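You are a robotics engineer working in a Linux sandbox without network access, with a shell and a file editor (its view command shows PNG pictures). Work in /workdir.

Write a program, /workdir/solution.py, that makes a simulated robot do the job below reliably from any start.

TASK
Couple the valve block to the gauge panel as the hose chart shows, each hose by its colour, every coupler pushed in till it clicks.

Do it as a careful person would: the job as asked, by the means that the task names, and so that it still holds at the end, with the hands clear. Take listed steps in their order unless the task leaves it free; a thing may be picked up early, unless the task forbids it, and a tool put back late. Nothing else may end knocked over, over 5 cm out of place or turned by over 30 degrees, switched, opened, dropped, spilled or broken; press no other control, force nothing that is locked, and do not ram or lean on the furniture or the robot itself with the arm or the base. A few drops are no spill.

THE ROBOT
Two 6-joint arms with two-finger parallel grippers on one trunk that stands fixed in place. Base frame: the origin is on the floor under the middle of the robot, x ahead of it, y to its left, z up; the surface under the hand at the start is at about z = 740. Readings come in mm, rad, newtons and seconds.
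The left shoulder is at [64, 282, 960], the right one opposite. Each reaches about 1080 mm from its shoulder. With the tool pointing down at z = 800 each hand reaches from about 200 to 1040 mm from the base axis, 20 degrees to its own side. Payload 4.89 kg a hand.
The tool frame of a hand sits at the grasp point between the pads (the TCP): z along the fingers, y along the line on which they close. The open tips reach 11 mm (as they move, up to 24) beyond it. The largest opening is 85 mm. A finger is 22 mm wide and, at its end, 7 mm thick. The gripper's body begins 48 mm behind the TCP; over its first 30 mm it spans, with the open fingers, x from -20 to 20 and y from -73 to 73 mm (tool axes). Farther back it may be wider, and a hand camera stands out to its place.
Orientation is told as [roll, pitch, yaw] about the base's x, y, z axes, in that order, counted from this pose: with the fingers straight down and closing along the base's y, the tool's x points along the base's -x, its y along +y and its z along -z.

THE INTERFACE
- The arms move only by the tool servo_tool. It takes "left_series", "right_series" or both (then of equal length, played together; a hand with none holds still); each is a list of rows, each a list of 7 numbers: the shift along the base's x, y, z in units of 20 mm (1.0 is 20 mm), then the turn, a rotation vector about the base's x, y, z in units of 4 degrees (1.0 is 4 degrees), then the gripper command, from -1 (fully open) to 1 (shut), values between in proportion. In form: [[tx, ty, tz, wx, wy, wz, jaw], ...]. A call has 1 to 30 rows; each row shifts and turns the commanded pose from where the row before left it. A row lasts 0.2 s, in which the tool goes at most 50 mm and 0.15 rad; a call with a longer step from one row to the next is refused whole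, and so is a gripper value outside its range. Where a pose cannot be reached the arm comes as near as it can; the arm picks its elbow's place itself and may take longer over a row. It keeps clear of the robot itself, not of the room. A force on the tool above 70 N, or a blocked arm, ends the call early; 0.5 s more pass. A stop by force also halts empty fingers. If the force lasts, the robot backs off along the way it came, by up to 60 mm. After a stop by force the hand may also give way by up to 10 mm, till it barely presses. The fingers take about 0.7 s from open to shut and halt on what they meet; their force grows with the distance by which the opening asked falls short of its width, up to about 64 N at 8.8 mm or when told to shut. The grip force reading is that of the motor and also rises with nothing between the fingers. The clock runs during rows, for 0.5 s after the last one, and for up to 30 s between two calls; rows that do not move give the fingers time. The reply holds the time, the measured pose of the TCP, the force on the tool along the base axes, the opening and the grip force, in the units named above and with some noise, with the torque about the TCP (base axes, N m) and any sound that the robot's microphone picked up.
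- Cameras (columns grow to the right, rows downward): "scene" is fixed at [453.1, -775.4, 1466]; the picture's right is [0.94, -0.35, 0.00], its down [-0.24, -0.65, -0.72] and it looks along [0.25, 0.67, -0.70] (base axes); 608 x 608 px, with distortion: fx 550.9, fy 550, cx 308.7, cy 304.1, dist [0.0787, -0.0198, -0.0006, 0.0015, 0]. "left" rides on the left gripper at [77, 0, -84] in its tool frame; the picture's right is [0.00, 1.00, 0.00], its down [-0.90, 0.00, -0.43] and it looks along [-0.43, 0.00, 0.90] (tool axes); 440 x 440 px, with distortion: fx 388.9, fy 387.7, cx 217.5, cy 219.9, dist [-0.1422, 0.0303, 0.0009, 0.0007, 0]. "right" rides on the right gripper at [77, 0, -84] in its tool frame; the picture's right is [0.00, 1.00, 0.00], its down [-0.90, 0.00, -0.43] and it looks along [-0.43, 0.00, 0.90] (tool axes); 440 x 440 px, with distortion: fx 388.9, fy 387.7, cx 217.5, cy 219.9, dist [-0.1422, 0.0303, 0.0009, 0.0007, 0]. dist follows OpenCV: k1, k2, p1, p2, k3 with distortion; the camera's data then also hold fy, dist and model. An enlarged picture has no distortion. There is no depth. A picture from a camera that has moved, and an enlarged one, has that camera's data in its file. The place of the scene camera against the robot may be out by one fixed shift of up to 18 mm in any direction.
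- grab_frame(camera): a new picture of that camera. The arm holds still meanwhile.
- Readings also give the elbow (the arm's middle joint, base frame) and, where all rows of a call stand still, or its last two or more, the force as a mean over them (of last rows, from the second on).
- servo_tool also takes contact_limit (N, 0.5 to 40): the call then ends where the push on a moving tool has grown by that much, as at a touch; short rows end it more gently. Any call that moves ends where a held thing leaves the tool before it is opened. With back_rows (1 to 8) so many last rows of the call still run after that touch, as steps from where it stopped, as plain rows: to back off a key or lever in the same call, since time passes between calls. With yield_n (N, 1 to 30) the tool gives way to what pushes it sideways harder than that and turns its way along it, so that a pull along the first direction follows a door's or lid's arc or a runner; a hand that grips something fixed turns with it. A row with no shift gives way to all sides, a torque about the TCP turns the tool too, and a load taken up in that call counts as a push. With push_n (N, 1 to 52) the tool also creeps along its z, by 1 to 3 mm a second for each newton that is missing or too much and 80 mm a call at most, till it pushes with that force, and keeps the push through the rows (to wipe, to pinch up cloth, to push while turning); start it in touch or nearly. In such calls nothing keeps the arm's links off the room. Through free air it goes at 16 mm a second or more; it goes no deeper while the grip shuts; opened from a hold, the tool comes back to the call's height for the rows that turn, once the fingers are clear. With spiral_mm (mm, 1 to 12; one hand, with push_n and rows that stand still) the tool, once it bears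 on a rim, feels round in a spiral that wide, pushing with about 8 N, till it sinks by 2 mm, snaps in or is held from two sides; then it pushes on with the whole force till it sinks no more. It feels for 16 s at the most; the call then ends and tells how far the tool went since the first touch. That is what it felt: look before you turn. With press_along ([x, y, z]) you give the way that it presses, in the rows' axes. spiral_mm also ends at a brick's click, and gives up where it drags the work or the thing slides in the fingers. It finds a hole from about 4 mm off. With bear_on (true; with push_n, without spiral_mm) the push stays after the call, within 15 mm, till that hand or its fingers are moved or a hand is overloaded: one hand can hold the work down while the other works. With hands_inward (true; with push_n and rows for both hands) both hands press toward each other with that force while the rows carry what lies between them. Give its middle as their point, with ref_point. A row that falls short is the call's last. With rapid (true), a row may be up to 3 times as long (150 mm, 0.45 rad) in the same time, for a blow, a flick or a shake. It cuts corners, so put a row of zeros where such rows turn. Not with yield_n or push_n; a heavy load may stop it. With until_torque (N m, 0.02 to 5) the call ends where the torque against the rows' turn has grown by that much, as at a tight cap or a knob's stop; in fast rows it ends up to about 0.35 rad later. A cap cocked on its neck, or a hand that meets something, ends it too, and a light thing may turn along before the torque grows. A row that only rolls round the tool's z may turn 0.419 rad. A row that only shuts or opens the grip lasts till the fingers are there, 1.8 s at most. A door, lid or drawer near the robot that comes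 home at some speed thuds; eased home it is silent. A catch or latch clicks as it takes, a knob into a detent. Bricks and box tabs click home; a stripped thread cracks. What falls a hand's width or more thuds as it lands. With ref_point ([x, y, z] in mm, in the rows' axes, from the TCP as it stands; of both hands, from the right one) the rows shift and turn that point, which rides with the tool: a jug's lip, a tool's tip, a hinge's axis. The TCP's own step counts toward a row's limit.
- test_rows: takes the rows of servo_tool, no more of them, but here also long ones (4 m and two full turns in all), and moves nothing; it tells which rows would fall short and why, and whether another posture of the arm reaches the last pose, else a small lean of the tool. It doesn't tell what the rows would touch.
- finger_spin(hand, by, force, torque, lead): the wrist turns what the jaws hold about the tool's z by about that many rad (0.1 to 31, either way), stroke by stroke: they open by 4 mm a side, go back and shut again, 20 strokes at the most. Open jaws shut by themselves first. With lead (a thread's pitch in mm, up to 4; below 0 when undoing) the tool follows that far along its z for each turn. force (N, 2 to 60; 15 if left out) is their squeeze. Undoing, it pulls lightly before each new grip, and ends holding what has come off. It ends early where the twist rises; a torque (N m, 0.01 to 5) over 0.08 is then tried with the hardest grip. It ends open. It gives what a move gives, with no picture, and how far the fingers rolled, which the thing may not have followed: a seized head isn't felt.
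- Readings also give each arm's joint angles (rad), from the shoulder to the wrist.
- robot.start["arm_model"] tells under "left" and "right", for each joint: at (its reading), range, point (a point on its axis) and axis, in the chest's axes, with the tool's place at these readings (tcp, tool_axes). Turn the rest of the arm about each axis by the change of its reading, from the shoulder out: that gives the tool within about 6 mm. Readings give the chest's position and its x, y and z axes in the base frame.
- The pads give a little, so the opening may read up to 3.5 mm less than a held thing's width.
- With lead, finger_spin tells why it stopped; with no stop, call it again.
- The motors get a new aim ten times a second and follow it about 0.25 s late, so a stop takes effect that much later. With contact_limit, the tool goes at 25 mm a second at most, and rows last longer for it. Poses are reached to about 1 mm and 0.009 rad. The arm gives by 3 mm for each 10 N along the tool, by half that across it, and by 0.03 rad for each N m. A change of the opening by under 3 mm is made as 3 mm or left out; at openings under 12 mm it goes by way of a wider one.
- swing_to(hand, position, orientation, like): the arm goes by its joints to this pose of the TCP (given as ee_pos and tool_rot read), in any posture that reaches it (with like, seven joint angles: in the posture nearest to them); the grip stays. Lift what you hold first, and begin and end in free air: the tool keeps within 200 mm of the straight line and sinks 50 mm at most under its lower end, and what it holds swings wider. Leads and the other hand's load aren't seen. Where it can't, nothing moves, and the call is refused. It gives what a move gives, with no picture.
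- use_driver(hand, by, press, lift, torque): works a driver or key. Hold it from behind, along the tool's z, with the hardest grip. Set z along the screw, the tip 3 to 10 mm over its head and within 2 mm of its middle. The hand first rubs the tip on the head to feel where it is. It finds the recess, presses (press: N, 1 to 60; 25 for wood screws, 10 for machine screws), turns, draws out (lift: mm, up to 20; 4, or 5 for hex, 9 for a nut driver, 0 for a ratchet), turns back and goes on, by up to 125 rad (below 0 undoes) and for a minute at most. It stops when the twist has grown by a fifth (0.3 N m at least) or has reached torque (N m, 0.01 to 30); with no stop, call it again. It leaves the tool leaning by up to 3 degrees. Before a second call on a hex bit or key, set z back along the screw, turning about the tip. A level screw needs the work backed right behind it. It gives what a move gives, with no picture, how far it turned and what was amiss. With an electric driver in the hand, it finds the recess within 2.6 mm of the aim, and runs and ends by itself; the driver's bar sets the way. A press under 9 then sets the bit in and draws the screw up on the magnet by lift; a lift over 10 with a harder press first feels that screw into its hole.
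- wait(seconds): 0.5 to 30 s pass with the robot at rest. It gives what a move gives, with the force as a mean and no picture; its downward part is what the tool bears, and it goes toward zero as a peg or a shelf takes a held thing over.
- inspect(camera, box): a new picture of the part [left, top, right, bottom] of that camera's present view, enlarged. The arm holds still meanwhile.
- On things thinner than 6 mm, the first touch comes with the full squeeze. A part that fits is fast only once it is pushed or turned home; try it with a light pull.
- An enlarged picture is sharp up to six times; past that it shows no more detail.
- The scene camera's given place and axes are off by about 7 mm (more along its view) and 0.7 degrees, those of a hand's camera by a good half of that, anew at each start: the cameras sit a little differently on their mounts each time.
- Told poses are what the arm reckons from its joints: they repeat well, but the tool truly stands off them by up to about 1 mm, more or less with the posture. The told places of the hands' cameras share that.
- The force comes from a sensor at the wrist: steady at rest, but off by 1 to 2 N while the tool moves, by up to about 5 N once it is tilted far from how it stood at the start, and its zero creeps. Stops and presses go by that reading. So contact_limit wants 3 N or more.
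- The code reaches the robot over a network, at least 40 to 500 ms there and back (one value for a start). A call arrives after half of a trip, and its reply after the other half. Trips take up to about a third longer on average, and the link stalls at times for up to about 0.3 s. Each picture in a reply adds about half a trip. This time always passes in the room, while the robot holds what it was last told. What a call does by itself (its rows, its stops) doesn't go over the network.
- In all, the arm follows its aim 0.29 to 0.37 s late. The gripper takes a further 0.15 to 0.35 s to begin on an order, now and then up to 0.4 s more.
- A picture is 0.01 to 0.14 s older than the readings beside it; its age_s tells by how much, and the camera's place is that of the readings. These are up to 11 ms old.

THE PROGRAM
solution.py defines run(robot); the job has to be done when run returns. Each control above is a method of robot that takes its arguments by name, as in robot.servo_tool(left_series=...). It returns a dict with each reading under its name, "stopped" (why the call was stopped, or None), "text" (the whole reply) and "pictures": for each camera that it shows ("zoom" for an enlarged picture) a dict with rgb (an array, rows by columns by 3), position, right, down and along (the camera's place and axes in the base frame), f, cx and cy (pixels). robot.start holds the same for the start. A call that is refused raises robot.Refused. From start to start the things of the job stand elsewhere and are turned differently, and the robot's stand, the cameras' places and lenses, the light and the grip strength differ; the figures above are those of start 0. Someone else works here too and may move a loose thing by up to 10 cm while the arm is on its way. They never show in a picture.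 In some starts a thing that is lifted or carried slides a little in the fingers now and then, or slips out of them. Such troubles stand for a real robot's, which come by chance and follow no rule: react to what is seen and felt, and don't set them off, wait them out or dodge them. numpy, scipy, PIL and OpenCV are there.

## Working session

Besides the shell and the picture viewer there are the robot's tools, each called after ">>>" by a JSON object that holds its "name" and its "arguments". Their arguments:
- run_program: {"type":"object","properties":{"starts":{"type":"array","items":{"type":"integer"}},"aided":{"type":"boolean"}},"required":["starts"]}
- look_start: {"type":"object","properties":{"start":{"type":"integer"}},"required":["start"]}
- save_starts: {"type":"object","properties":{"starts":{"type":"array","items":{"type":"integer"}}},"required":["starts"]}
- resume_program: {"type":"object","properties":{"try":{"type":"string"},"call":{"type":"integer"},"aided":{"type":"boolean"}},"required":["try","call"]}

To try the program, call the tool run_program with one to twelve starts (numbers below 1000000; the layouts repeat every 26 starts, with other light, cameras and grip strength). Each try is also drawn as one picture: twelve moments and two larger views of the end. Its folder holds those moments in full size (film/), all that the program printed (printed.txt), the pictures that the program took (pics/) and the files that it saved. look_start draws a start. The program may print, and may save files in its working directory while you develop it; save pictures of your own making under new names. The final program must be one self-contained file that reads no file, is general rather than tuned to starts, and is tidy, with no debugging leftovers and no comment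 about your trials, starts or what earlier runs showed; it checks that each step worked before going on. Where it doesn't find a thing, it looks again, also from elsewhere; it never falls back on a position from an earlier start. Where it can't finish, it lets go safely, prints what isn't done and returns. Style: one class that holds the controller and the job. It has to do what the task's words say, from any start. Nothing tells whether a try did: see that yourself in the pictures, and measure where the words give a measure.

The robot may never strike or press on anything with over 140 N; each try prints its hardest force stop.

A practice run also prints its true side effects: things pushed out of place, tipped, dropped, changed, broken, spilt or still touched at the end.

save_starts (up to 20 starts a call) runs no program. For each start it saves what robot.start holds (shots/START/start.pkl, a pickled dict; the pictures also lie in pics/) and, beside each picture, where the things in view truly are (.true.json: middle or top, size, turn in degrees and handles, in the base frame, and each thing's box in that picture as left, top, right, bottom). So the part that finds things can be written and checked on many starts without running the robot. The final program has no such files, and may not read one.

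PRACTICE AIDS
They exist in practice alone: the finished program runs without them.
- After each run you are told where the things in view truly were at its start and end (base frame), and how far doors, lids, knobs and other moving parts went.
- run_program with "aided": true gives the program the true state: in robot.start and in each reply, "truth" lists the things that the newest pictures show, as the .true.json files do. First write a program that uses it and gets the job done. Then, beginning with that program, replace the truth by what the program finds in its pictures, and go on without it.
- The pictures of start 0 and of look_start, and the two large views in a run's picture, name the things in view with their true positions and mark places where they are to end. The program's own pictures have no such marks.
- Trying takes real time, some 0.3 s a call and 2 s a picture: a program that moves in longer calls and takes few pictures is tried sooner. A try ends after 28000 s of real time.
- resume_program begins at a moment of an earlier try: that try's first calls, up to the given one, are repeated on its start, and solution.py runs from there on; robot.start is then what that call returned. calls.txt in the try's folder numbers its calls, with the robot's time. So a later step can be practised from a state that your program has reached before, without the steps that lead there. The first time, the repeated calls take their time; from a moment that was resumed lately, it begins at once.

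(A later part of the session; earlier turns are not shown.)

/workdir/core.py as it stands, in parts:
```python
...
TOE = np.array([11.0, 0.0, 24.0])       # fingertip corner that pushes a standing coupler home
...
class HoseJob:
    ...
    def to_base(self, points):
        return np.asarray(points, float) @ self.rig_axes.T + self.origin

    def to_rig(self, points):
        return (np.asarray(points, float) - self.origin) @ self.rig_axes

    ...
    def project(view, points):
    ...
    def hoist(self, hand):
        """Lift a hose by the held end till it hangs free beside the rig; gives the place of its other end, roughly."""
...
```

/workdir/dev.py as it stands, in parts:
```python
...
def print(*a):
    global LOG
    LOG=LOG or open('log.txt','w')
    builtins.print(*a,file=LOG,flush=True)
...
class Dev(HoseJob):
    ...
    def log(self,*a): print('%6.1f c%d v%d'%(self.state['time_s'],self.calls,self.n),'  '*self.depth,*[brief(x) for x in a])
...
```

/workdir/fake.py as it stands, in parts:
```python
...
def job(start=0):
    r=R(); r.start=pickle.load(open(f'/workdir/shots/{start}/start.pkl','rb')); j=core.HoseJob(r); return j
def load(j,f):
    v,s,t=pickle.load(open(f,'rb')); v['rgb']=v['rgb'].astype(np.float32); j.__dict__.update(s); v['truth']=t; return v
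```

```bash
cd /workdir && cat sm.py vw.py fake.py mkx.py e1.py t12.py t11.py; ls runs | tail -8; nproc; free -g
```

```text
import sys,re,os
def summary(d,lim):
    out=[];cur=None;col=None
    for l in open(d+'/log.txt'):
        m=re.match(r' *([\d.]+) c(\d+) v(\d+) +(.*)',l)
        if not m:
            if cur is not None and ('hose:' in l or 'Trouble:' in l): cur.append('['+l.strip().split(': ',1)[-1][:46]+']'); col=None
            elif not l.startswith('  '): out.append([l.strip()])
            continue
        t,c,v,b=m.groups(); w=b.split()
        if b.startswith('> work_on'):
            if w[2]!=col: col=w[2]; cur=['%4d c%s v%s %s'%(float(t),c,v,w[2])]; out.append(cur)
        elif b.startswith('< order'): pass
        elif cur is None: continue
        elif b.startswith('< examine None'): cur.append('x')
        elif b.startswith('hang False'): cur.append('h?')
        elif b.startswith('hangfit None'): cur.append('f?')
        elif b.startswith('inhand'):
            e=[float(x) for x in re.findall(r'-?[\d.]+',b)]
            if abs(e[0])<40 and (abs(e[0]+1.5)>2.5 or abs(e[2])>2 or e[3]>5): cur.append('IH(%d,%d,%d)'%(e[0],e[2],e[3]))
        elif b.startswith('rig '): cur.append('E(%s)'%','.join('%d'%float(x) for x in re.findall(r'-?[\d.]+',b)))
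        elif b.startswith('> pick'): cur.append('pick'+w[2][0]+w[-1])
        elif b.startswith('> plug'): cur.append(w[2][0]+'>'+('PTABRL','123456')[int(w[3][1])][int(w[4][0])])
        elif b.startswith('> '): cur.append({'take_hanging':'take','lay_down':'LAY','press_again':'AGAIN','sweep_mouth':'SWEEP','unplug':'UNPLUG'}[w[1]]) if w[1] not in ('press_home','recover','hoist') else None
        elif b.startswith('HEARD'): cur.append(w[1].upper() if w[1]!='snap' else 'ok')
        elif b.startswith('< enter_bore False'): cur.append('nobore')
        elif b.startswith('!!'): cur.append('spiral' if 'first touch' in b else '!!'+''.join(re.findall(r'limit at (\d+)',b))+('reach' if 'reach' in b else '')+('left' if 'left the' in b or 'no longer' in b else '')+('touch' if 'as much as' in b else ''))
        elif b.startswith('doubtful'): out.append([b]) if 'set()' not in b else None
        elif b.startswith('END'): out.append([t,b])
    print('==',d)
    clean=re.compile(r' *\d+ c\d+ v\d+ \w+ E\([^)]*\) pick\w+ (THUD )?take( \w>\w ok){2}$')
    for o in out[:lim]:
        s=' '.join(o)
        if not (os.environ.get('Q') and clean.match(s)): print(s[:260])
for d in sys.argv[2:]: summary(d,int(sys.argv[1]))
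# usage: vw.py rundir cols size n n n...  (v/a.png: pictures, with paint if P in env)
import sys,os,cv2
from fake import *
d=sys.argv[1]; cols,size=int(sys.argv[2]),int(sys.argv[3]); j=job(int(d.split('start')[1].strip('/'))%26)
pal=np.array([[255,0,0],[255,128,0],[255,255,0],[0,200,0],[0,0,255],[0,0,0],[90,90,90],[200,200,200]],np.uint8)
ims=[]
for n in sys.argv[4:]:
    v=load(j,f'{d}/v{int(n):03d}.pkl'); l=[v['rgb'].astype(np.uint8)]
    if os.environ.get('P'): l.append(pal[j.paint(v,v['origin'][2]-740)])
    for im in l:
        im=cv2.resize(im,(size,size),interpolation=cv2.INTER_AREA if size<len(im) else cv2.INTER_CUBIC)[...,::-1].copy(); cv2.putText(im,n,(4,14),0,0.5,(0,255,255),1); ims.append(im)
while len(ims)%cols: ims.append(np.zeros_like(ims[0]))
cv2.imwrite('v/a.png',np.vstack([np.hstack(ims[i:i+cols]) for i in range(0,len(ims),cols)]))
import pickle, numpy as np, sys
sys.path.insert(0,'/workdir')
import core
np.set_printoptions(suppress=True,precision=2,linewidth=200)
class R: pass
def job(start=0):
    r=R(); r.start=pickle.load(open(f'/workdir/shots/{start}/start.pkl','rb')); j=core.HoseJob(r); return j
def load(j,f):
    v,s,t=pickle.load(open(f,'rb')); v['rgb']=v['rgb'].astype(np.float32); j.__dict__.update(s); v['truth']=t; return v
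# usage: mkx.py state.pkl exp.py  -> solution.py with embedded state
import sys,pickle,base64,zlib
v,s,t=pickle.load(open(sys.argv[1],'rb'))
st=pickle.load(open('/workdir/shots/%d/start.pkl'%(int(sys.argv[1].split('start')[1].split('/')[0])%26),'rb'))
import numpy as np
def plain(o):
    if isinstance(o,np.ndarray): return 'np.array(%r)'%o.tolist()
    if isinstance(o,dict): return '{'+', '.join('%r: %s'%(k,plain(x)) for k,x in o.items())+'}'
    if isinstance(o,set): return 'set(%s)'%plain(list(o))
    if isinstance(o,(list,)): return '['+', '.join(plain(x) for x in o)+']'
    if isinstance(o,(tuple,)): return '('+''.join(plain(x)+', ' for x in o)+')'
    if isinstance(o,np.generic): return repr(o.item())
    return repr(o)
dev=open('dev.py').read().split('def run(robot)')[0]
open('solution.py','w').write(open('core.py').read()+dev+'\nSAVED='+plain(s)+'\nARM='+repr(st['arm_model'])+'''
def resumed(robot):
    np.set_printoptions(suppress=True,precision=1,linewidth=200)
    robot.start.setdefault('arm_model',ARM)
    j=Dev(robot); j.__dict__.update(SAVED); j.held=j.held or dict.fromkeys(HANDS)
    for h in HANDS: j.opening[h]=0.0 if j.state[h+'_grasp_force']>20 else j.state[h+'_width']
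    return j
'''+open(sys.argv[2]).read())
def run(robot):
    j=resumed(robot)
    th=j.take_hanging
    def shot(*a):
        j.scene(); return j.take_hold0(*a)
    j.take_hold0=j.take_hold; j.take_hold=shot
    try:
        for c in ('yellow','orange'): j.connect(c,4)
    except Exception: print(traceback.format_exc())
from fake import *
for st,h,p in ((38,'left',(772,-397,865)),(33,'right',(777,379,863)),(27,'left',(745,-380,876)),(31,'right',(719,275,864))):
    j=job(st%26); p=np.array(p,float); yaw=0.8*j.heading(h,p)
    for y in (yaw,yaw/0.8):
        c={'middle':p,'yaw':y,'tilt':-90.}; pl,y,pi=j.grasp_pose(c,57); print(st,round(y),j.posture(h,pl,j.attitude(y,pi))[:2])
from fake import *
import itertools,json,glob
j=job(0)
for ox,oy in itertools.product((660,720,780),(-145,-35,75)):
    j.origin=np.array([ox,oy,741.]); out=[]
    for row in (1,0):
        for h in core.HANDS:
            s=''
            for c in range(6):
                j.standing={(r,k):'x' for r in (0,1) for k in range(6) if (r,k)!=(row,c)}
                ok=[l for l in range(0,61) if l%5==0 or l==57 if j.plug_yaw(h,(row,c),l) is not None]
                s+=' %2s'%(min(ok) if ok else '--')+('' if not ok or 57 in ok else '!')
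            out.append(h[0]+s)
    print(ox,oy,' | '.join(out))
022_start35
022_start36
022_start38
022_start39
022_start41
022_start44
022_start47
023_start31
2
               total        used        free      shared  buff/cache   available
Mem:               3           0           3           0           0           3
Swap:              0           0           0
```

```bash
cd /workdir && Q=1 python sm.py 22 runs/022_start30 runs/022_start36 runs/022_start47 runs/022_start39 | cut -c1-230; ls runs/022_start36 | grep -v '^[vs][0-9]'
```

```text
== runs/022_start30
  64 c43 v18 yellow E(-107,172,8,-8,0) pickl35 take r>5 THUD !!left [the arms were held up on their way]
 151 c81 v29 yellow take r>5 ok l>A spiral ok
 284 c139 v35 orange E(13,-226,8,18,0) pickr0 take LAY take [the grip on the orange coupler was 0.0 mm wide]
 476 c200 v50 orange take [the grip on the orange coupler was 0.0 mm wide]
 518 c217 v54 orange take [the grip on the orange coupler was 0.0 mm wide]
 561 c234 v58 orange take [the grip on the orange coupler was 0.0 mm wide]
 603 c251 v62 orange take [the grip on the orange coupler was 0.0 mm wide]
 645 c268 v66 orange take [the grip on the orange coupler was 0.0 mm wide]
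 686 c285 v70 orange take [the grip on the orange coupler was 0.0 mm wide] !!reach
 728 c302 v74 orange take [the grip on the orange coupler was 0.0 mm wide]
 771 c319 v78 orange take [the grip on the orange coupler was 0.0 mm wide]
 813 c336 v82 orange take [the grip on the orange coupler was 0.0 mm wide]
 856 c353 v86 orange take [the grip on the orange coupler was 0.0 mm wide]
 898 c370 v90 orange take [the grip on the orange coupler was 0.0 mm wide] !!reach
 940 c387 v94 orange take [the grip on the orange coupler was 0.0 mm wide] !!reach LAY
1012 c410 v98 black E(5,292,8,-10,0) pickl35 take r>6 ok l>R IH(-2,0,13) spiral nobore SWEEP spiral nobore SWEEP spiral
1429 c593 v124 green E(-69,-468,8,-14,0) pickr35 take l>2 ok r>B IH(-1,0,8) spiral ok
1609 c673 v137 blue E(-25,454,8,23,0) pickl35 take r>1 nobore SWEEP ok l>T spiral ok
1879 c795 v155 orange E(-68,434,8,-50,0) pickl35 take [the grip on the orange coupler was 0.0 mm wide]
1974 c833 v166 orange take [the grip on the orange coupler was 0.0 mm wide]
2016 c850 v170 orange take [the grip on the orange coupler was 0.0 mm wide]
== runs/022_start36
 227 c112 v31 yellow E(25,224,8,26,0) pickl35 take r>5 ok l>A spiral ok
 601 c267 v57 red E(47,-360,8,19,0) pickr35 [the fingers met something beside the red coupl]
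 834 c372 v77 green E(-90,-391,8,0,0) pickr35 take l>2 r>B ok
1021 c451 v90 blue E(-95,443,8,12,0) pickl35 take r>1 nobore SWEEP spiral ok l>T IH(-2,0,6) spiral ok
All six hoses are coupled.
1267.6 END real 2129.0
== runs/022_start47
 266 c117 v31 yellow E(-49,228,8,-30,0) pickl0 take LAY take [the grip on the yellow coupler was 0.0 mm wide]
 484 c178 v46 yellow take [the grip on the yellow coupler was 0.0 mm wide]
 533 c195 v50 yellow take [the grip on the yellow coupler was 0.0 mm wide]
 581 c212 v54 yellow take [the grip on the yellow coupler was 0.0 mm wide]
 630 c229 v58 yellow take [the grip on the yellow coupler was 0.0 mm wide]
 679 c246 v62 yellow take [the grip on the yellow coupler was 0.0 mm wide]
 728 c263 v66 yellow take [the grip on the yellow coupler was 0.0 mm wide]
 776 c280 v70 yellow take [the grip on the yellow coupler was 0.0 mm wide]
 825 c297 v74 yellow take [the grip on the yellow coupler was 0.0 mm wide]
 873 c314 v78 yellow take [the grip on the yellow coupler was 0.0 mm wide]
 922 c331 v82 yellow take [the grip on the yellow coupler was 0.0 mm wide]
 970 c348 v86 yellow take [the grip on the yellow coupler was 0.0 mm wide]
1019 c365 v90 yellow take [the grip on the yellow coupler was 0.0 mm wide] LAY
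1703 c624 v133 blue E(-31,377,8,5,0) pickl35 take r>1 ok l>T ok AGAIN
doubtful {(1, 0)}
2024 c751 v154 yellow E(2,-348,8,-95,0) pickr35 take h? LAY [the hanging end of the yellow hose was not fou]
2187 c811 v176 yellow
Traceback (most recent call last):
== runs/022_start39
 206 c118 v31 red E(-35,-310,8,8,0) pickr35 take THUD l>3 IH(5,1,2) spiral nobore SWEEP nobore SWEEP nobore [the bore of port 3 was not found]
 337 c179 v43 red LAY take l>3 ok r>P ok
 504 c243 v49 black E(20,317,8,33,0) pickl35 take f? f? h? h? h? LAY [the hanging end of the black hose was not foun]
 642 c301 v69 black E(-69,431,11,129,-2) pickl35 [the fingers met something beside the black cou]
 673 c323 v76 black E(24,376,8,86,0) pickl35 take f? h? h? h? LAY [the hanging end of the black hose was not foun]
 797 c380 v96 black E(-62,421,10,15,-10) pickl35 take [the grip on the black coupler was 0.0 mm wide]
 883 c421 v109 black take LAY [the hanging end of the black hose was not foun]
 978 c464 v125 black E(-46,338,8,115,0) pickl35 take h? h? h? h? h? h? LAY [the hanging end of the black hose was not foun]
1098 c517 v142 black x x x x x x
1155 c561 v165 orange E(-47,235,8,-142,0) pickl35 take h? h? h? h? h? h? LAY [the hanging end of the orange hose was not fou]
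1316 c630 v186 orange E(-67,427,8,-147,0)
1355 c658 v196 blue E(-38,394,8,-32,0) pickl35 take r>1 spiral [no click at port 1]
1518 c734 v208 blue l>T IH(-3,3,1) spiral ok AGAIN
1611 c780 v209 green E(47,-408,8,-29,0) pickr35 take l>2 spiral nobore SWEEP spiral nobore SWEEP spiral ok r>B ok
doubtful {(1, 0), (1, 1)}
1878 c896 v228 blue AGAIN
1919 c917 v228 green AGAIN
1976 c947 v228 black E(6,373,8,-118,0) pickl35 take h? f? h? h? h? h? LAY [the hanging end of the black hose was not foun]
2107 c1002 v246 black
Traceback (most recent call last):
SystemError: time cap
calls.txt
film
film.png
log.txt
pics
printed.txt
solution.py
```

```bash
cd /workdir && awk '$1>=1100 && $1<=1270' runs/022_start36/log.txt | cut -c1-200 | head -90; ls runs/022_start36/pics | tail -50 | tr '\n' ' '
```

```text
1102.0 c478 v98      hang True [ 19.2 -10.6  -1.9] [ 21.9 304.8 128.3] 2
1110.3 c482 v100      hang True [12.5  3.7 -3.7] [ 21.9 304.8 128.3] 2
1110.3 c483 v101      hangfit (-88.0 0.72 -0.39) [-1.5  0.3 -2.3] [ 21.9 304.8 128.3] 2
1126.8 c489 v101  < work_on True cpu 0.31
1126.8 c489 v101  > work_on blue
1126.8 c489 v101    > plug right (1 0)
1133.0 c492 v102      < sleeve_front 0.25 cpu 0.02
1133.0 c492 v102      inhand [-2.6  0.5 -0.2] 1 w 17.1
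1139.7 c495 v102        . [ 0.5 -0.3  3.3] [-30.  -33.3] [-2.5 -1.4 -0.5] 17.1
1139.7 c495 v102      < enter_bore False cpu 0.01
1141.3 c496 v102      > sweep_mouth right [772.8 113.  831.2] -30 -33.0 [ 0.9 -0.5 -0. ]
1153.3 c502 v102        . [-1.7  1.9 -1.5] [-29.9 -33.2] [-2.3 -0.8 -1. ] 17.1
1158.1 c503 v102        !! ['the right tool went since the first touch: [-0.7, -0.8, -6.8]', 'stopped in row 2 (right hand): it sank and bears again, or is held from two sides; the commanded pose is n
1158.1 c503 v102        . [-0.9  0.  -7.4] [-30.  -35.7] [-2.4 -0.6 -0.7] 17.1
1159.5 c504 v102          . [-0.9 -0.  -7.3] [-30.  -35.5] [-6.4 -6.9 -1.3] 17.1
1160.8 c505 v102          . [-0.9  0.1 -7.3] [-29.6 -35.6] [ 2.1  4.  -3.6] 17.1
1162.0 c506 v102          . [-0.9  0.  -7.2] [-29.9 -35.6] [-1.5 -0.4 -2.5] 17.1
1162.0 c506 v102        < held_sideways True cpu 0.01
1162.0 c506 v102      < enter_bore True cpu 0.02
1162.0 c506 v102      > press_home right (1 0) [785.8 104.9 821.8] -30 -33.0
1163.6 c507 v102        . [-11.6   6.1   9.2] [-29.8 -35.6] [-2.3 -0.9 -2.8] 25.2
1165.6 c508 v102        . [-0.3 -0.  35.2] [-29.8 -33.1] [-2.7 -0.8 -2.8] 25.2
1167.3 c509 v102        . [-0.4  0.  35.2] [-29.9 -33.1] [-2.4 -0.9 -2.2] 8.8
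1169.5 c510 v102        . [-0.8  0.2 34.5] [-30.1 -33.9] [-4.1 -5.6 21.1] 9.1
1171.7 c511 v102        . [-2.2  0.3 33.9] [-29.9 -33.7] [-6.2 -4.6 23.6] 8.8
1173.9 c512 v102        . [ 0.6 -0.6 32.6] [-30.2 -34.1] [-2.2 -6.9 24.1] 8.8
1176.1 c513 v102        . [-0.7  0.3 31.8] [-30.2 -34.2] [-4.4 -7.1 29.6] 8.8
1178.3 c514 v102        . [ 0.7 -0.7 31.2] [-30.2 -34.4] [-1.8 -7.  30.3] 8.8
1180.5 c515 v102        . [ 0.1 -0.5 30.9] [-30.2 -34.5] [-4.7 -8.2 34.5] 8.8
1180.5 c516 v102        HEARD snap
1182.7 c516 v102        . [ 2.1 -1.5 27.1] [-30.3 -34.2] [ 0.7 -9.8 32.1] 8.8
1184.0 c517 v102        . [ 2.1 -1.5 27.2] [-30.1 -33.9] [ 0.6 -3.5  3.9] 8.8
1186.0 c518 v102        . [ 2.1 -1.5 27.1] [-30.1 -33.8] [-2.9 -0.9 -2.8] 26.2
1188.0 c519 v102        . [-26.2  14.2  49.7] [-30.1 -32.4] [-2.4 -1.7 -2.5] 26.2
1189.8 c520 v102        . [-60.   33.6 108.8] [-30.1 -32.4] [-2.5 -0.9 -2.8] 26.2
1189.8 c521 v102  < work_on True cpu 0.21
1189.8 c521 v102  > work_on blue
1189.8 c521 v102    > plug left (0 1)
1208.7 c526 v103      < sleeve_front -1.50 cpu 0.02
1208.7 c526 v103      inhand [-2.  -0.7  0.5] 6 w 16.1
1215.7 c529 v103        . [-0.4 -0.2 -2.4] [  0.  -55.2] [ 1.8 -1.   1.8] 16.1
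1222.5 c530 v103        !! ['the left tool went since the first touch: [1.9, 1.3, -7.4]', 'stopped in row 2 (left hand): it sank and bears again, or is held from two sides; the commanded pose is now t
1222.5 c530 v103        . [ 3.   0.6 -9.1] [  0.2 -57.5] [ 1.3 -0.7  1.8] 16.1
1223.9 c531 v103          . [ 3.   0.6 -9.1] [ -0.  -57.5] [ 3.  -5.4  0.1] 16.1
1225.3 c532 v103          . [ 3.1  0.6 -9. ] [  0.5 -57.3] [-0.8  4.8  1.5] 16.1
1226.5 c533 v103          . [ 3.1  0.6 -9. ] [  0.3 -57.4] [1.7 0.3 0.1] 16.1
1226.5 c533 v103        < held_sideways True cpu 0.01
1226.5 c533 v103      < enter_bore True cpu 0.02
1226.5 c533 v103      > press_home left (0 1) [646.4  38.9 829.5] 0 -55.0
1228.1 c534 v103        . [-2.9  0.6  5.3] [  0.3 -57.4] [ 2.1 -0.4  0.3] 24.5
1230.0 c535 v103        . [-0.5  0.9 34. ] [  0.2 -55. ] [1.7 0.1 0.1] 24.5
1231.8 c536 v103        . [-0.5  1.  33.9] [  0.2 -55. ] [1.9 0.4 0. ] 9.1
1234.0 c537 v103        . [-0.9  0.8 32.3] [  0.5 -56.6] [ 2.   0.7 25.9] 9.1
1234.0 c538 v103        HEARD snap
1236.2 c538 v103        . [-1.8  0.2 27.8] [  0.4 -56.3] [-0.7  0.3 25. ] 9.1
1237.6 c539 v103        . [-1.3  0.3 28. ] [  0.2 -54.7] [-1.8 -1.1  0.7] 9.1
1239.1 c540 v103        . [ 0.   0.8 29. ] [  0.2 -54.7] [ 1.6 -0.3  0. ] 26.2
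1240.9 c541 v103        . [-37.5   0.8  41.8] [ -0.3 -55.4] [ 2.6 -0.3  0.1] 26.2
1242.8 c542 v103        . [-94.6   0.9  82.3] [ -0.2 -55.4] [ 2.6 -1.3  0.5] 26.2
1242.8 c543 v103  < work_on True cpu 0.15
1260.5 c549 v105  doubtful set()
1267.6 c552 v105  END real 2129.0
453_scene.json 453_scene.png 456_left.json 456_left.png 475_scene.json 475_scene.png 480_right.json 480_right.png 495_scene.json 495_scene.png 499_left.json 499_left.png 502_left.json 502_left.png 505_left.json 505_left.png 506_zoom.json 506_zoom.png 508_left.json 508_left.png 509_zoom.json 509_zoom.png 513_left.json 513_left.png 518_scene.json 518_scene.png 522_right.json 522_right.png 523_zoom.json 523_zoom.png 526_right.json 526_right.png 527_zoom.json 527_zoom.png 534_scene.json 534_scene.png 537_right.json 537_right.png 567_scene.json 567_scene.png 572_left.json 572_left.png 589_scene.json 589_scene.png 592_left.json 592_left.png 595_left.json 595_left.png 598_scene.json 598_scene.png 
```

```bash
cd /workdir && python vw.py runs/022_start36 2 520 102 103 104 && awk '$1>=925 && $1<=1000' runs/022_start36/log.txt | cut -c1-200 | head -50
```

```text
 935.9 c409 v88  < work_on True cpu 0.29
 935.9 c409 v88  > work_on green
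 935.9 c409 v88    > plug left (1 1)
 942.8 c412 v89      < sleeve_front -0.75 cpu 0.01
 942.8 c412 v89      inhand [-0.7  0.4  0.3] 0 w 16.1
 950.1 c415 v89        . [ 0.8  0.  -7.6] [-50.1 -32.8] [ 3.1 -0.9 -2.4] 16.1
 951.5 c416 v89          . [ 0.8  0.1 -7.5] [-50.2 -32.8] [-0.6 -3.3 -4.8] 16.1
 952.9 c417 v89          . [ 0.7  0.  -7.4] [-49.9 -32.9] [ 8.1  2.1 -4.4] 16.1
 954.1 c418 v89          . [ 0.7  0.  -7.4] [-50.1 -32.7] [ 2.3  0.8 -3.1] 16.1
 954.1 c418 v89        < held_sideways True cpu 0.01
 954.1 c418 v89      < enter_bore True cpu 0.02
 954.1 c418 v89      > press_home left (1 1) [784.7  51.4 823.1] -50 -33.0
 955.6 c419 v89        . [-8.   9.8 11.8] [-50.1 -32.8] [0.9 0.  0.9] 25.5
 957.6 c420 v89        . [-0.3  0.9 35.2] [-50.1 -32.9] [ 1.3  0.4 -0.3] 25.5
 959.2 c421 v89        . [-0.2  0.9 35.2] [-50.1 -32.9] [ 1.2 -0.2 -0.1] 9.1
 961.4 c422 v89        . [-0.2  1.6 33.9] [-50.2 -33.8] [ 0.4 -1.  23.1] 9.1
 963.6 c423 v89        . [-0.4  2.3 32.8] [-50.2 -33.7] [-2.1  1.5 25.2] 9.1
 965.8 c424 v89        . [ 1.3 -0.2 31.5] [-50.2 -34.4] [ 2.8 -4.6 26.5] 9.1
 968.0 c425 v89        . [-0.4  2.5 30.7] [-50.2 -33.8] [-3.   1.5 32. ] 9.1
 970.2 c426 v89        . [ 1.5  0.1 29. ] [-50.4 -34.6] [ 1.1 -5.  31. ] 9.1
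 971.6 c427 v89        . [ 1.3  0.1 29. ] [-50.1 -33.5] [ 2.7 -1.2  5. ] 9.1
 973.8 c428 v89        . [ 1.2  0.3 29. ] [-50.1 -33.4] [1.2 0.5 0.4] 26.2
 975.5 c429 v89        . [-19.7  23.7  52.5] [-50.1 -32.8] [ 1.6 -0.4 -0.4] 26.2
 977.3 c430 v89        . [-44.2  52.7 111.3] [-49.6 -32.8] [ 1.1 -0.3 -0.3] 26.2
 977.3 c431 v89  < work_on True cpu 0.16
 977.3 c431 v89  > work_on green
 977.3 c431 v89    > plug right (0 3)
 994.0 c436 v90      < sleeve_front 1.00 cpu 0.01
 994.0 c436 v90      inhand [-2.4  0.2 -0.8] 1 w 16.1
```

View /workdir/v/a.png

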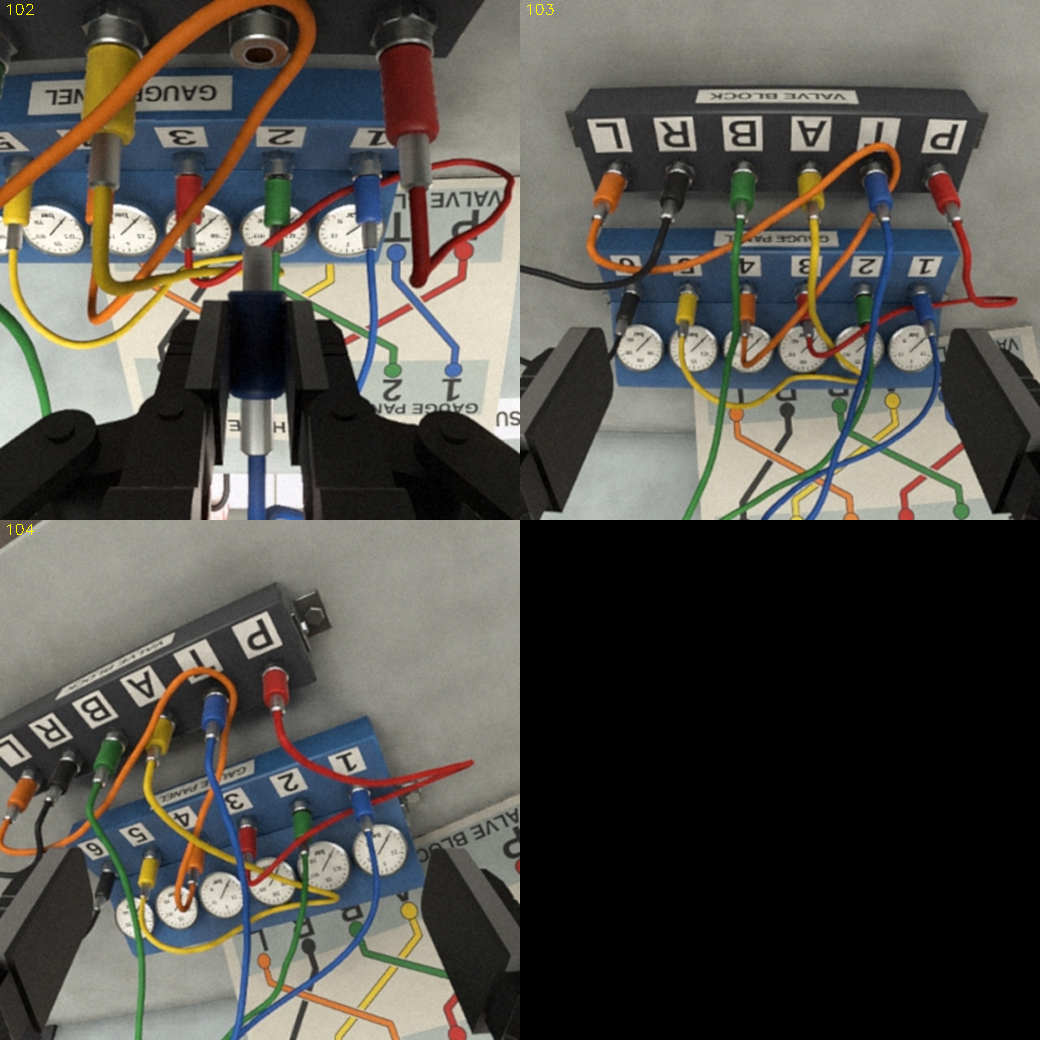

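```bash
cd /workdir && python - <<'E'
import cv2,numpy as np
from fake import *
ims=[]
for st,ns in ((47,(145,146,147)),(39,(207,222,223)),(30,(147,148,149))):
    j=job(st%26)
    for n in ns:
        v=load(j,f'runs/022_start{st}/v{n:03d}.pkl'); im=cv2.resize(v['rgb'].astype(np.uint8),(440,440))[...,::-1].copy(); cv2.putText(im,f'{st} {n}',(4,14),0,0.5,(0,255,255),1); ims.append(im)
cv2.imwrite('v/a.png',np.vstack([np.hstack(ims[i:i+3]) for i in range(0,9,3)]))
E
awk '$1>=1800 && $1<=2030' runs/022_start47/log.txt | cut -c1-150 | grep -v '^ *[0-9.]* c[0-9]* v[0-9]* *\. ' | head -30; awk '$1>=1800 && $1<=1880' runs/022_start47/log.txt | cut -c1-150 | grep  '^ *[0-9.]* c[0-9]* v[0-9]* *\. ' | head -30
```

```text
1804.8 c659 v145      hang True [ 4.1 11.7 -4.6] [ 23.3 318.3 127. ] 2
1804.8 c660 v146      hangfit (-86.5 0.74 -0.31) [-0.7 -0.6 -1.9] [ 23.3 318.3 127. ] 2
1822.1 c666 v146  < work_on True cpu 0.43
1822.1 c666 v146  > work_on blue
1822.1 c666 v146    > plug right (1 0)
1829.0 c669 v147      < sleeve_front 0.75 cpu 0.01
1829.0 c669 v147      inhand [-1.9  0.1  1.1] 4 w 16.0
1842.0 c675 v147        < held_sideways True cpu 0.01
1842.0 c675 v147      < enter_bore True cpu 0.01
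1842.0 c675 v147      > press_home right (1 0) [836.2 155.1 821.4] -20 -33.0
1874.0 c690 v147        HEARD snap
1884.9 c695 v147  < work_on True cpu 0.17
1884.9 c695 v147  > work_on blue
1884.9 c695 v147    > plug left (0 1)
1905.4 c700 v148      < sleeve_front -0.50 cpu 0.01
1905.4 c700 v148      inhand [-1.3  0.9  0.3] 1 w 16.0
1918.2 c706 v148        < held_sideways True cpu 0.01
1918.2 c706 v148      < enter_bore True cpu 0.01
1918.2 c706 v148      > press_home left (0 1) [697.6  88.1 829.9] 0 -55.0
1923.8 c710 v148        HEARD snap
1933.4 c715 v148  < work_on True cpu 0.13
1984.7 c733 v154  doubtful {(1, 0)}
1984.7 c733 v154  > work_on blue
1984.7 c733 v154    > press_again (1 0)
1994.0 c736 v154      > press_home left (1 0) [835.5 154.6 823.6] -30 -40.0
2024.9 c751 v154  < work_on True cpu 0.11
2024.9 c751 v154  > work_on yellow
1837.5 c672 v147        . [-0.8  0.2 -8. ] [-19.8 -33.5] [0.1 1.  0.3] 16.0
1839.0 c673 v147          . [-0.6  0.2 -7.9] [-19.8 -32.8] [-3.8 -3.9  1.2] 16.0
1840.6 c674 v147          . [-0.8  0.2 -8.1] [-19.5 -33. ] [ 3.1  6.6 -1.6] 16.0
1842.0 c675 v147          . [-0.7  0.2 -8. ] [-19.6 -32.9] [ 0.   1.6 -0.6] 16.0
1843.8 c676 v147        . [-12.1   4.3   9.5] [-19.7 -33. ] [-0.4  0.8 -0.6] 24.3
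1846.0 c677 v147        . [-0.5 -0.3 34.7] [-20.2 -33. ] [-0.9  0.9 -1.2] 24.3
1847.7 c678 v147        . [-0.5 -0.2 34.7] [-20.2 -33. ] [-0.6  0.9 -1. ] 9.3
1850.1 c679 v147        . [-1.1  0.  34. ] [-20.3 -33.7] [-2.4 -1.4 21.9] 9.3
1852.4 c680 v147        . [-1.7  1.2 33.3] [-20.4 -33.6] [-2.7 -0.7 23.4] 9.3
1854.8 c681 v147        . [ 1.  -0.1 32.2] [-20.4 -34.3] [ 2.5 -2.3 24.4] 9.3
1857.2 c682 v147        . [-0.9  1.2 31.3] [-20.4 -33.8] [-2.9 -2.3 28.2] 9.3
1859.5 c683 v147        . [ 0.7  0.3 31. ] [-20.4 -34.3] [-0.5 -3.8 31.7] 9.3
1862.0 c684 v147        . [-0.7  0.2 30.7] [-20.4 -34.1] [-1.9 -2.7 34.4] 9.3
1864.5 c685 v147        . [ 0.8  0.1 30.6] [-20.5 -34.4] [-0.3 -3.9 37.1] 9.3
1866.9 c686 v147        . [-0.4  0.7 30.3] [-20.4 -34.2] [-2.3 -4.7 40.4] 9.3
1869.2 c687 v147        . [ 1.   0.1 29.9] [-20.3 -34.6] [-0.3 -4.  42.6] 9.3
1871.7 c688 v147        . [ 0.6  0.1 29.7] [-20.4 -34.7] [-1.2 -4.8 47.3] 9.3
1874.0 c689 v147        . [ 1.1  0.1 29.5] [-20.5 -34.8] [-2.2 -6.3 50.1] 9.3
1876.5 c690 v147        . [ 0.7  0.3 27.8] [-20.5 -35.2] [-2.5 -5.5 50.1] 9.3
1878.3 c691 v147        . [ 0.8  0.1 27.7] [-20.2 -33.6] [-1.9 -1.8 14.1] 9.3
```

View /workdir/v/a.png

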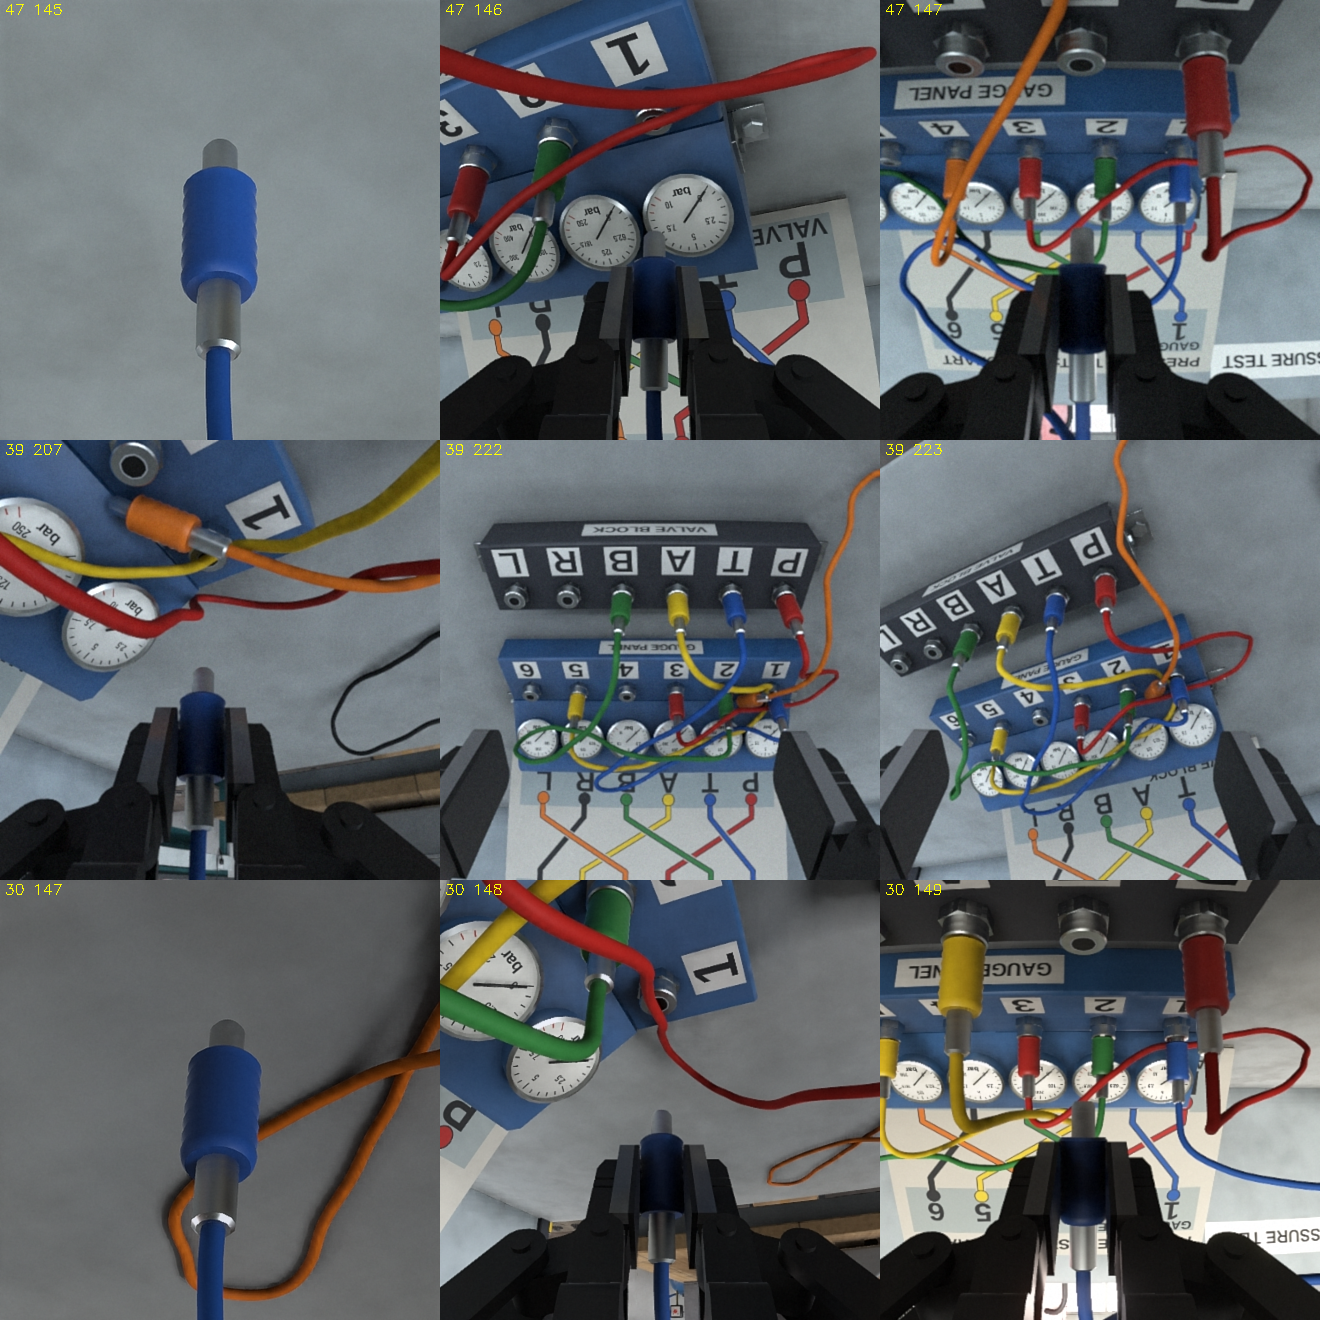

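```bash
cd /workdir && python - <<'E'
import cv2,numpy as np,glob,re
from fake import *
ims=[]
for d in sorted(glob.glob('runs/02[123]_start*')):
    st=int(d.split('start')[1]); j=job(st%26)
    # last overhead check view
    best=None
    for f in sorted(glob.glob(d+'/v*.pkl'))[::-1]:
        v=load(j,f)
        if len(j.standing)<6: break
        p=j.project(v,j.to_base([70,0,60]))[0]; dist=np.linalg.norm(v['origin']-j.to_base([70,0,60]))
        if np.abs(p-220).max()<15 and abs(dist-370)<10 and abs(j.to_rig(v['origin'])[1])<20: best=(v,f); break
    if best:
        im=best[0]['rgb'].astype(np.uint8)[...,::-1].copy(); cv2.putText(im,best[1][5:],(4,14),0,0.5,(0,0,255),1); ims.append(im); print(best[1],list(dict.fromkeys(j.standing.values())))
while len(ims)%3: ims.append(np.zeros_like(ims[0]))
cv2.imwrite('v/a.png',np.vstack([np.hstack(ims[i:i+3]) for i in range(0,len(ims),3)]))
E
```

```text
runs/022_start28/v108.pkl ['orange', 'red', 'blue', 'black', 'yellow', 'green']
runs/022_start30/v150.pkl ['yellow', 'black', 'red', 'green', 'blue']
runs/022_start31/v185.pkl ['orange', 'yellow', 'blue', 'black', 'red', 'green']
runs/022_start36/v103.pkl ['orange', 'yellow', 'black', 'red', 'green', 'blue']
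runs/022_start39/v227.pkl ['yellow', 'red', 'blue', 'green']
runs/022_start41/v232.pkl ['orange', 'red', 'black', 'blue', 'green']
runs/022_start44/v098.pkl ['orange', 'yellow', 'black', 'red', 'blue', 'green']
runs/022_start47/v153.pkl ['orange', 'red', 'black', 'green', 'blue']
```

View /workdir/v/a.png

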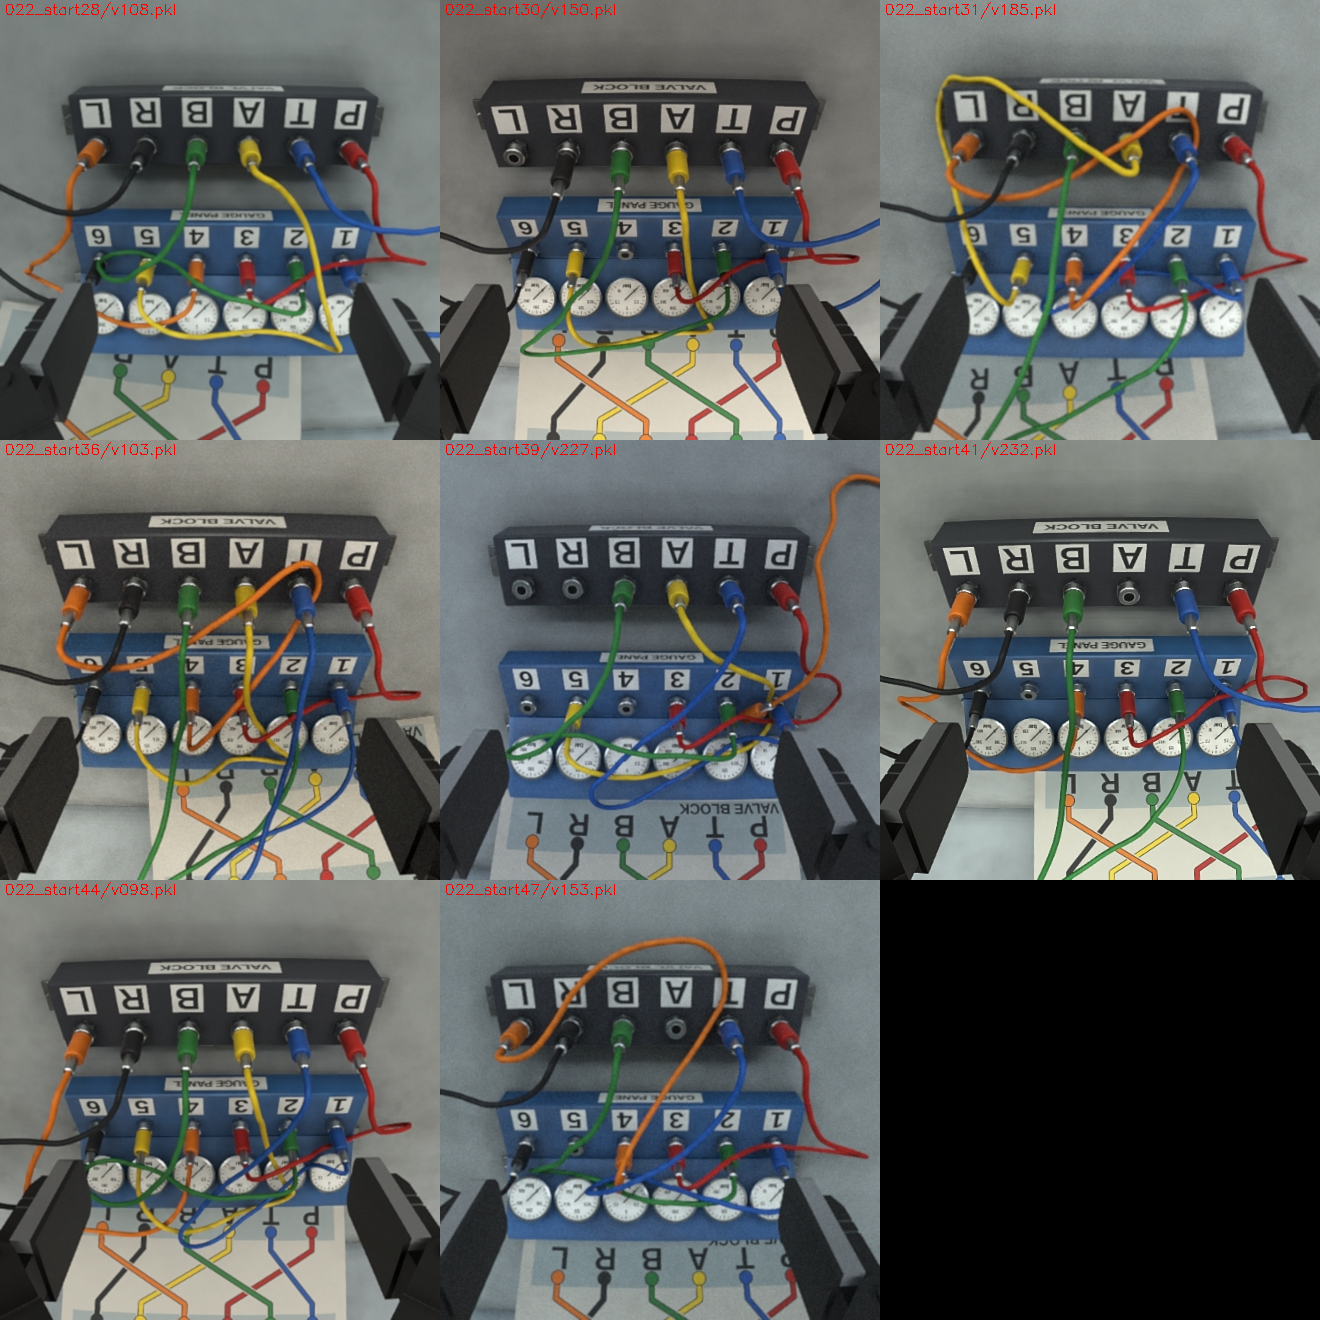

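```bash
cd /workdir && python - <<'E'
import glob,re
for d in sorted(glob.glob('runs/022_start*')):
    out=[];col=None;first=False;prev=''
    for l in open(d+'/log.txt'):
        m=re.match(r' *([\d.]+) c(\d+) v(\d+) +(.*)',l)
        if not m: continue
        t,c,v,b=m.groups(); w=b.split()
        if b.startswith('> work_on') and w[2]!=col: col=w[2]; out.append('\n   '+col)
        if b.startswith('> pick'): out.append('p'+w[-1])
        if b.startswith('> lay_down'): out.append('LAY')
        if b.startswith('> take_h'): first=True
        if b.startswith('hang ') and first:
            n=re.findall(r'-?[\d.]+',b); first=False
            s='t%s'%n[-1] if len(n)>6 else 't?'
            if len(n)>6 and abs(float(n[2]))>25: s+='(dz%s)'%n[2]
            if not out[-1].startswith(s): out.append(s+'/v'+v)
    print(d[9:],' '.join(out).replace('\n   ','| ')[:420])
E
```

```text
start27 | orange p35 t25(dz446.6)/v26 | yellow p0 t1/v39 LAY t21/v43 LAY | red p35 p35 p35 t2/v116 LAY | black p35 t2/v171 t28(dz32.3)/v191 t29(dz32.5)/v197
start28 | orange p35 t?/v26 | red p35 t2/v39 | blue p35 p35 t2/v59 | black p35 t2/v72 | yellow p20 t17/v85 | green p35 t3/v98 | blue | black
start30 | yellow p35 t5/v26 | orange p0 t?/v43 LAY t?/v47 LAY | black p35 t2/v106 | red p35 t2/v119 | green p35 t2/v132 | blue p35 t2/v145 | orange p35 t22/v163
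start31 | orange p35 t2/v27 | yellow p40 t6/v40 LAY p35 t2/v59 LAY t21(dz45.7)/v66 LAY p35 t27(dz445.2)/v81 LAY p35 t8/v96 | blue p35 t4/v111 | black p35 p35 p35 t2/v140 | red p35 t6/v153 | green p35 p35 t1/v175
start33 | orange p35 t?/v26 | yellow p20 t4/v39 LAY | red p35 t1/v106 | green p35 t22/v119 | blue p35 t2/v132 LAY | black p35 t2/v199
start35 | yellow p30 t7/v26 | orange p35 t?/v39 t2/v43 LAY | black p35 t2/v106 | red p35 t2/v119 LAY | blue p30 t2/v186 | green
start36 | orange p35 t?/v26 | yellow p35 t5/v39 | black p35 t2/v52 | red p35 p35 t2/v72 | green p35 t2/v85 | blue p35 t2/v98
start38 | orange p35 t?/v26 t2/v30 LAY | yellow p30 t2/v93 | black p35 t2/v106 | red p35 t2/v119 LAY | blue p35 t2/v186 | green p35 p35 p35 t1/v213 LAY p35 p35 p35 t2/v246
start39 | yellow p35 t5/v26 | red p35 t2/v39 LAY t1/v44 | black p35 t8/v57 LAY p35 p35 t30/v84 LAY p35 t30/v104 t35/v110 LAY p35 t33/v133 LAY | orange p35 t?/v177 LAY | blue p35 t2/v204 | green p35 t2/v217 | blue | green | black p35 t35/v236 LAY
start41 | orange p35 t8/v26 | red p35 t0/v39 | black p35 t2/v54 | yellow p35 t27/v67 LAY p35 t36/v83 LAY p35 t37/v99 LAY p35 t37/v115 LAY p35 t53/v133 LAY p35 t42/v151 LAY p35 t39/v167 LAY p35 p35 LAY | blue p35 p35 p35 t3/v212 | green p35 t2/v227 | yellow p35 t53/v245 LAY p35 t40/v261 LAY
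start44 | orange p35 t?/v26 | yellow p50 t2/v39 | black p35 t2/v52 | red p35 t2/v65 | blue p35 t2/v79 | green p35 t2/v92
start47 | orange p35 t?/v26 | yellow p0 t13/v39 LAY t23/v43 t22/v47 t23/v51 t22/v67 t23/v71 t22/v79 t23/v83 t22/v91 LAY | red p35 t2/v102 | black p35 t2/v115 | green p35 t2/v128 | blue p35 t1/v141 | yellow p35 t35/v162 LAY
```

```bash
cd /workdir
python - <<'E'
import glob,re,numpy as np
z=[];pre=[]
for d in sorted(glob.glob('runs/02[0-3]_start*')):
    L=open(d+'/log.txt').read().split('\n'); inp=False
    for i,l in enumerate(L):
        if '> press_home' in l: inp=True
        if '< work_on' in l or 'hose:' in l: inp=False
        if inp and 'HEARD snap' in l:
            n=[float(x) for x in re.findall(r'-?[\d.]+',L[i+1].split(' . ')[-1])]; p=[float(x) for x in re.findall(r'-?[\d.]+',L[i-1].split(' . ')[-1])]
            if len(n)==9 and len(p)==9: z.append((n[2],n[7])); pre.append((p[2],p[7]))
z=np.array(z);pre=np.array(pre); print(len(z)); print('at snap',np.percentile(z,[0,5,25,50,75,95,100],axis=0).T.round(1)); print('before',np.percentile(pre,[0,5,25,50,75,95,100],axis=0).T.round(1))
E
grep -n -A22 'plug left (1 1)' runs/022_start33/log.txt | cut -c1-120 | tail -14; python t11.py
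```

```text
200
at snap [[26.5 26.9 27.6 28.7 29.9 31.2 33.2]
 [ 3.5 16.9 19.9 22.2 25.6 30.3 51.3]]
before [[28.5 29.4 31.2 32.3 33.7 35.3 38. ]
 [-4.5 -1.2 20.  23.4 26.9 32.  50.1]]
290-1254.4 c526 v123        < held_sideways True cpu 0.01
291-1254.4 c526 v123      < enter_bore True cpu 0.02
292-1254.4 c526 v123      > press_home left (1 1) [886.  150.5 821. ] -50 -33.0
293-1255.9 c527 v123        . [-8.8 12.2  8.4] [-50.3 -34. ] [ 2.4 -0.1  1.4] 24.3
294-1257.7 c528 v123        . [ 1.8  1.2 33.8] [-50.3 -33.1] [1.1 0.1 0.2] 24.3
295-1259.3 c529 v123        . [ 1.5  0.8 34. ] [-50.4 -33.1] [ 0.6 -0.8 -0.2] 9.3
296-1261.6 c530 v123        . [ 0.9  1.1 31.3] [-50.2 -33.8] [ 0.5 -2.8 19.8] 9.3
297-1261.6 c531 v123        HEARD snap
298-1263.6 c531 v123        . [ 0.3  1.3 29.9] [-50.1 -33.6] [-2.6 -2.4 22. ] 9.3
299-1264.9 c532 v123        . [ 0.5  0.9 29.7] [-50.1 -32.9] [ 1.  -0.3  3.6] 9.3
300-1266.3 c533 v123        . [ 0.9  1.4 27.5] [-50.  -32.9] [2.2 0.3 0.3] 26.4
301-1268.0 c534 v123        . [-18.2  23.7  54. ] [-50. -33.] [ 1.3 -1.2  0.3] 26.4
302-1269.6 c535 v123        . [-43.1  52.9 113.1] [-50. -33.] [ 2.2 -0.3 -0.7] 26.4
303-1269.6 c536 v123  < work_on True cpu 0.15
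660 -145 l 50 50 50 50 50 50 | r 50 50 50 50 50 50 | l 20 20 20 20 20 20 | r 20 20 20 20 20 20
660 -35 l 50 50 50 50 50 50 | r 50 50 50 50 50 50 | l 20 20 20 20 20 20 | r 20 20 20 20 20 20
660 75 l 50 50 50 50 50 50 | r 50 50 50 50 50 50 | l 20 20 20 20 20 20 | r 20 20 20 20 20 20
720 -145 l 50 50 50 50 -- -- | r 50 50 50 50 50 50 | l 20 20 20 20 20 20 | r 20 20 20 20 20 20
720 -35 l 50 50 50 50 50 50 | r 50 50 50 50 50 50 | l 20 20 20 20 20 20 | r 20 20 20 20 20 20
720 75 l 50 50 50 50 50 50 | r 50 50 50 50 50 50 | l 20 20 20 20 20 20 | r 20 20 20 20 20 20
780 -145 l 50 50 57 -- -- -- | r 50 50 50 50 50 50 | l 20 20 20 20 20 20 | r 20 20 20 20 20 20
780 -35 l 50 50 50 50 57 -- | r 50 50 50 50 50 50 | l 20 20 20 20 20 20 | r 20 20 20 20 20 20
780 75 l 50 50 50 50 50 50 | r -- -- 50 50 50 50 | l 20 20 20 20 20 20 | r 20 20 20 20 20 20
```

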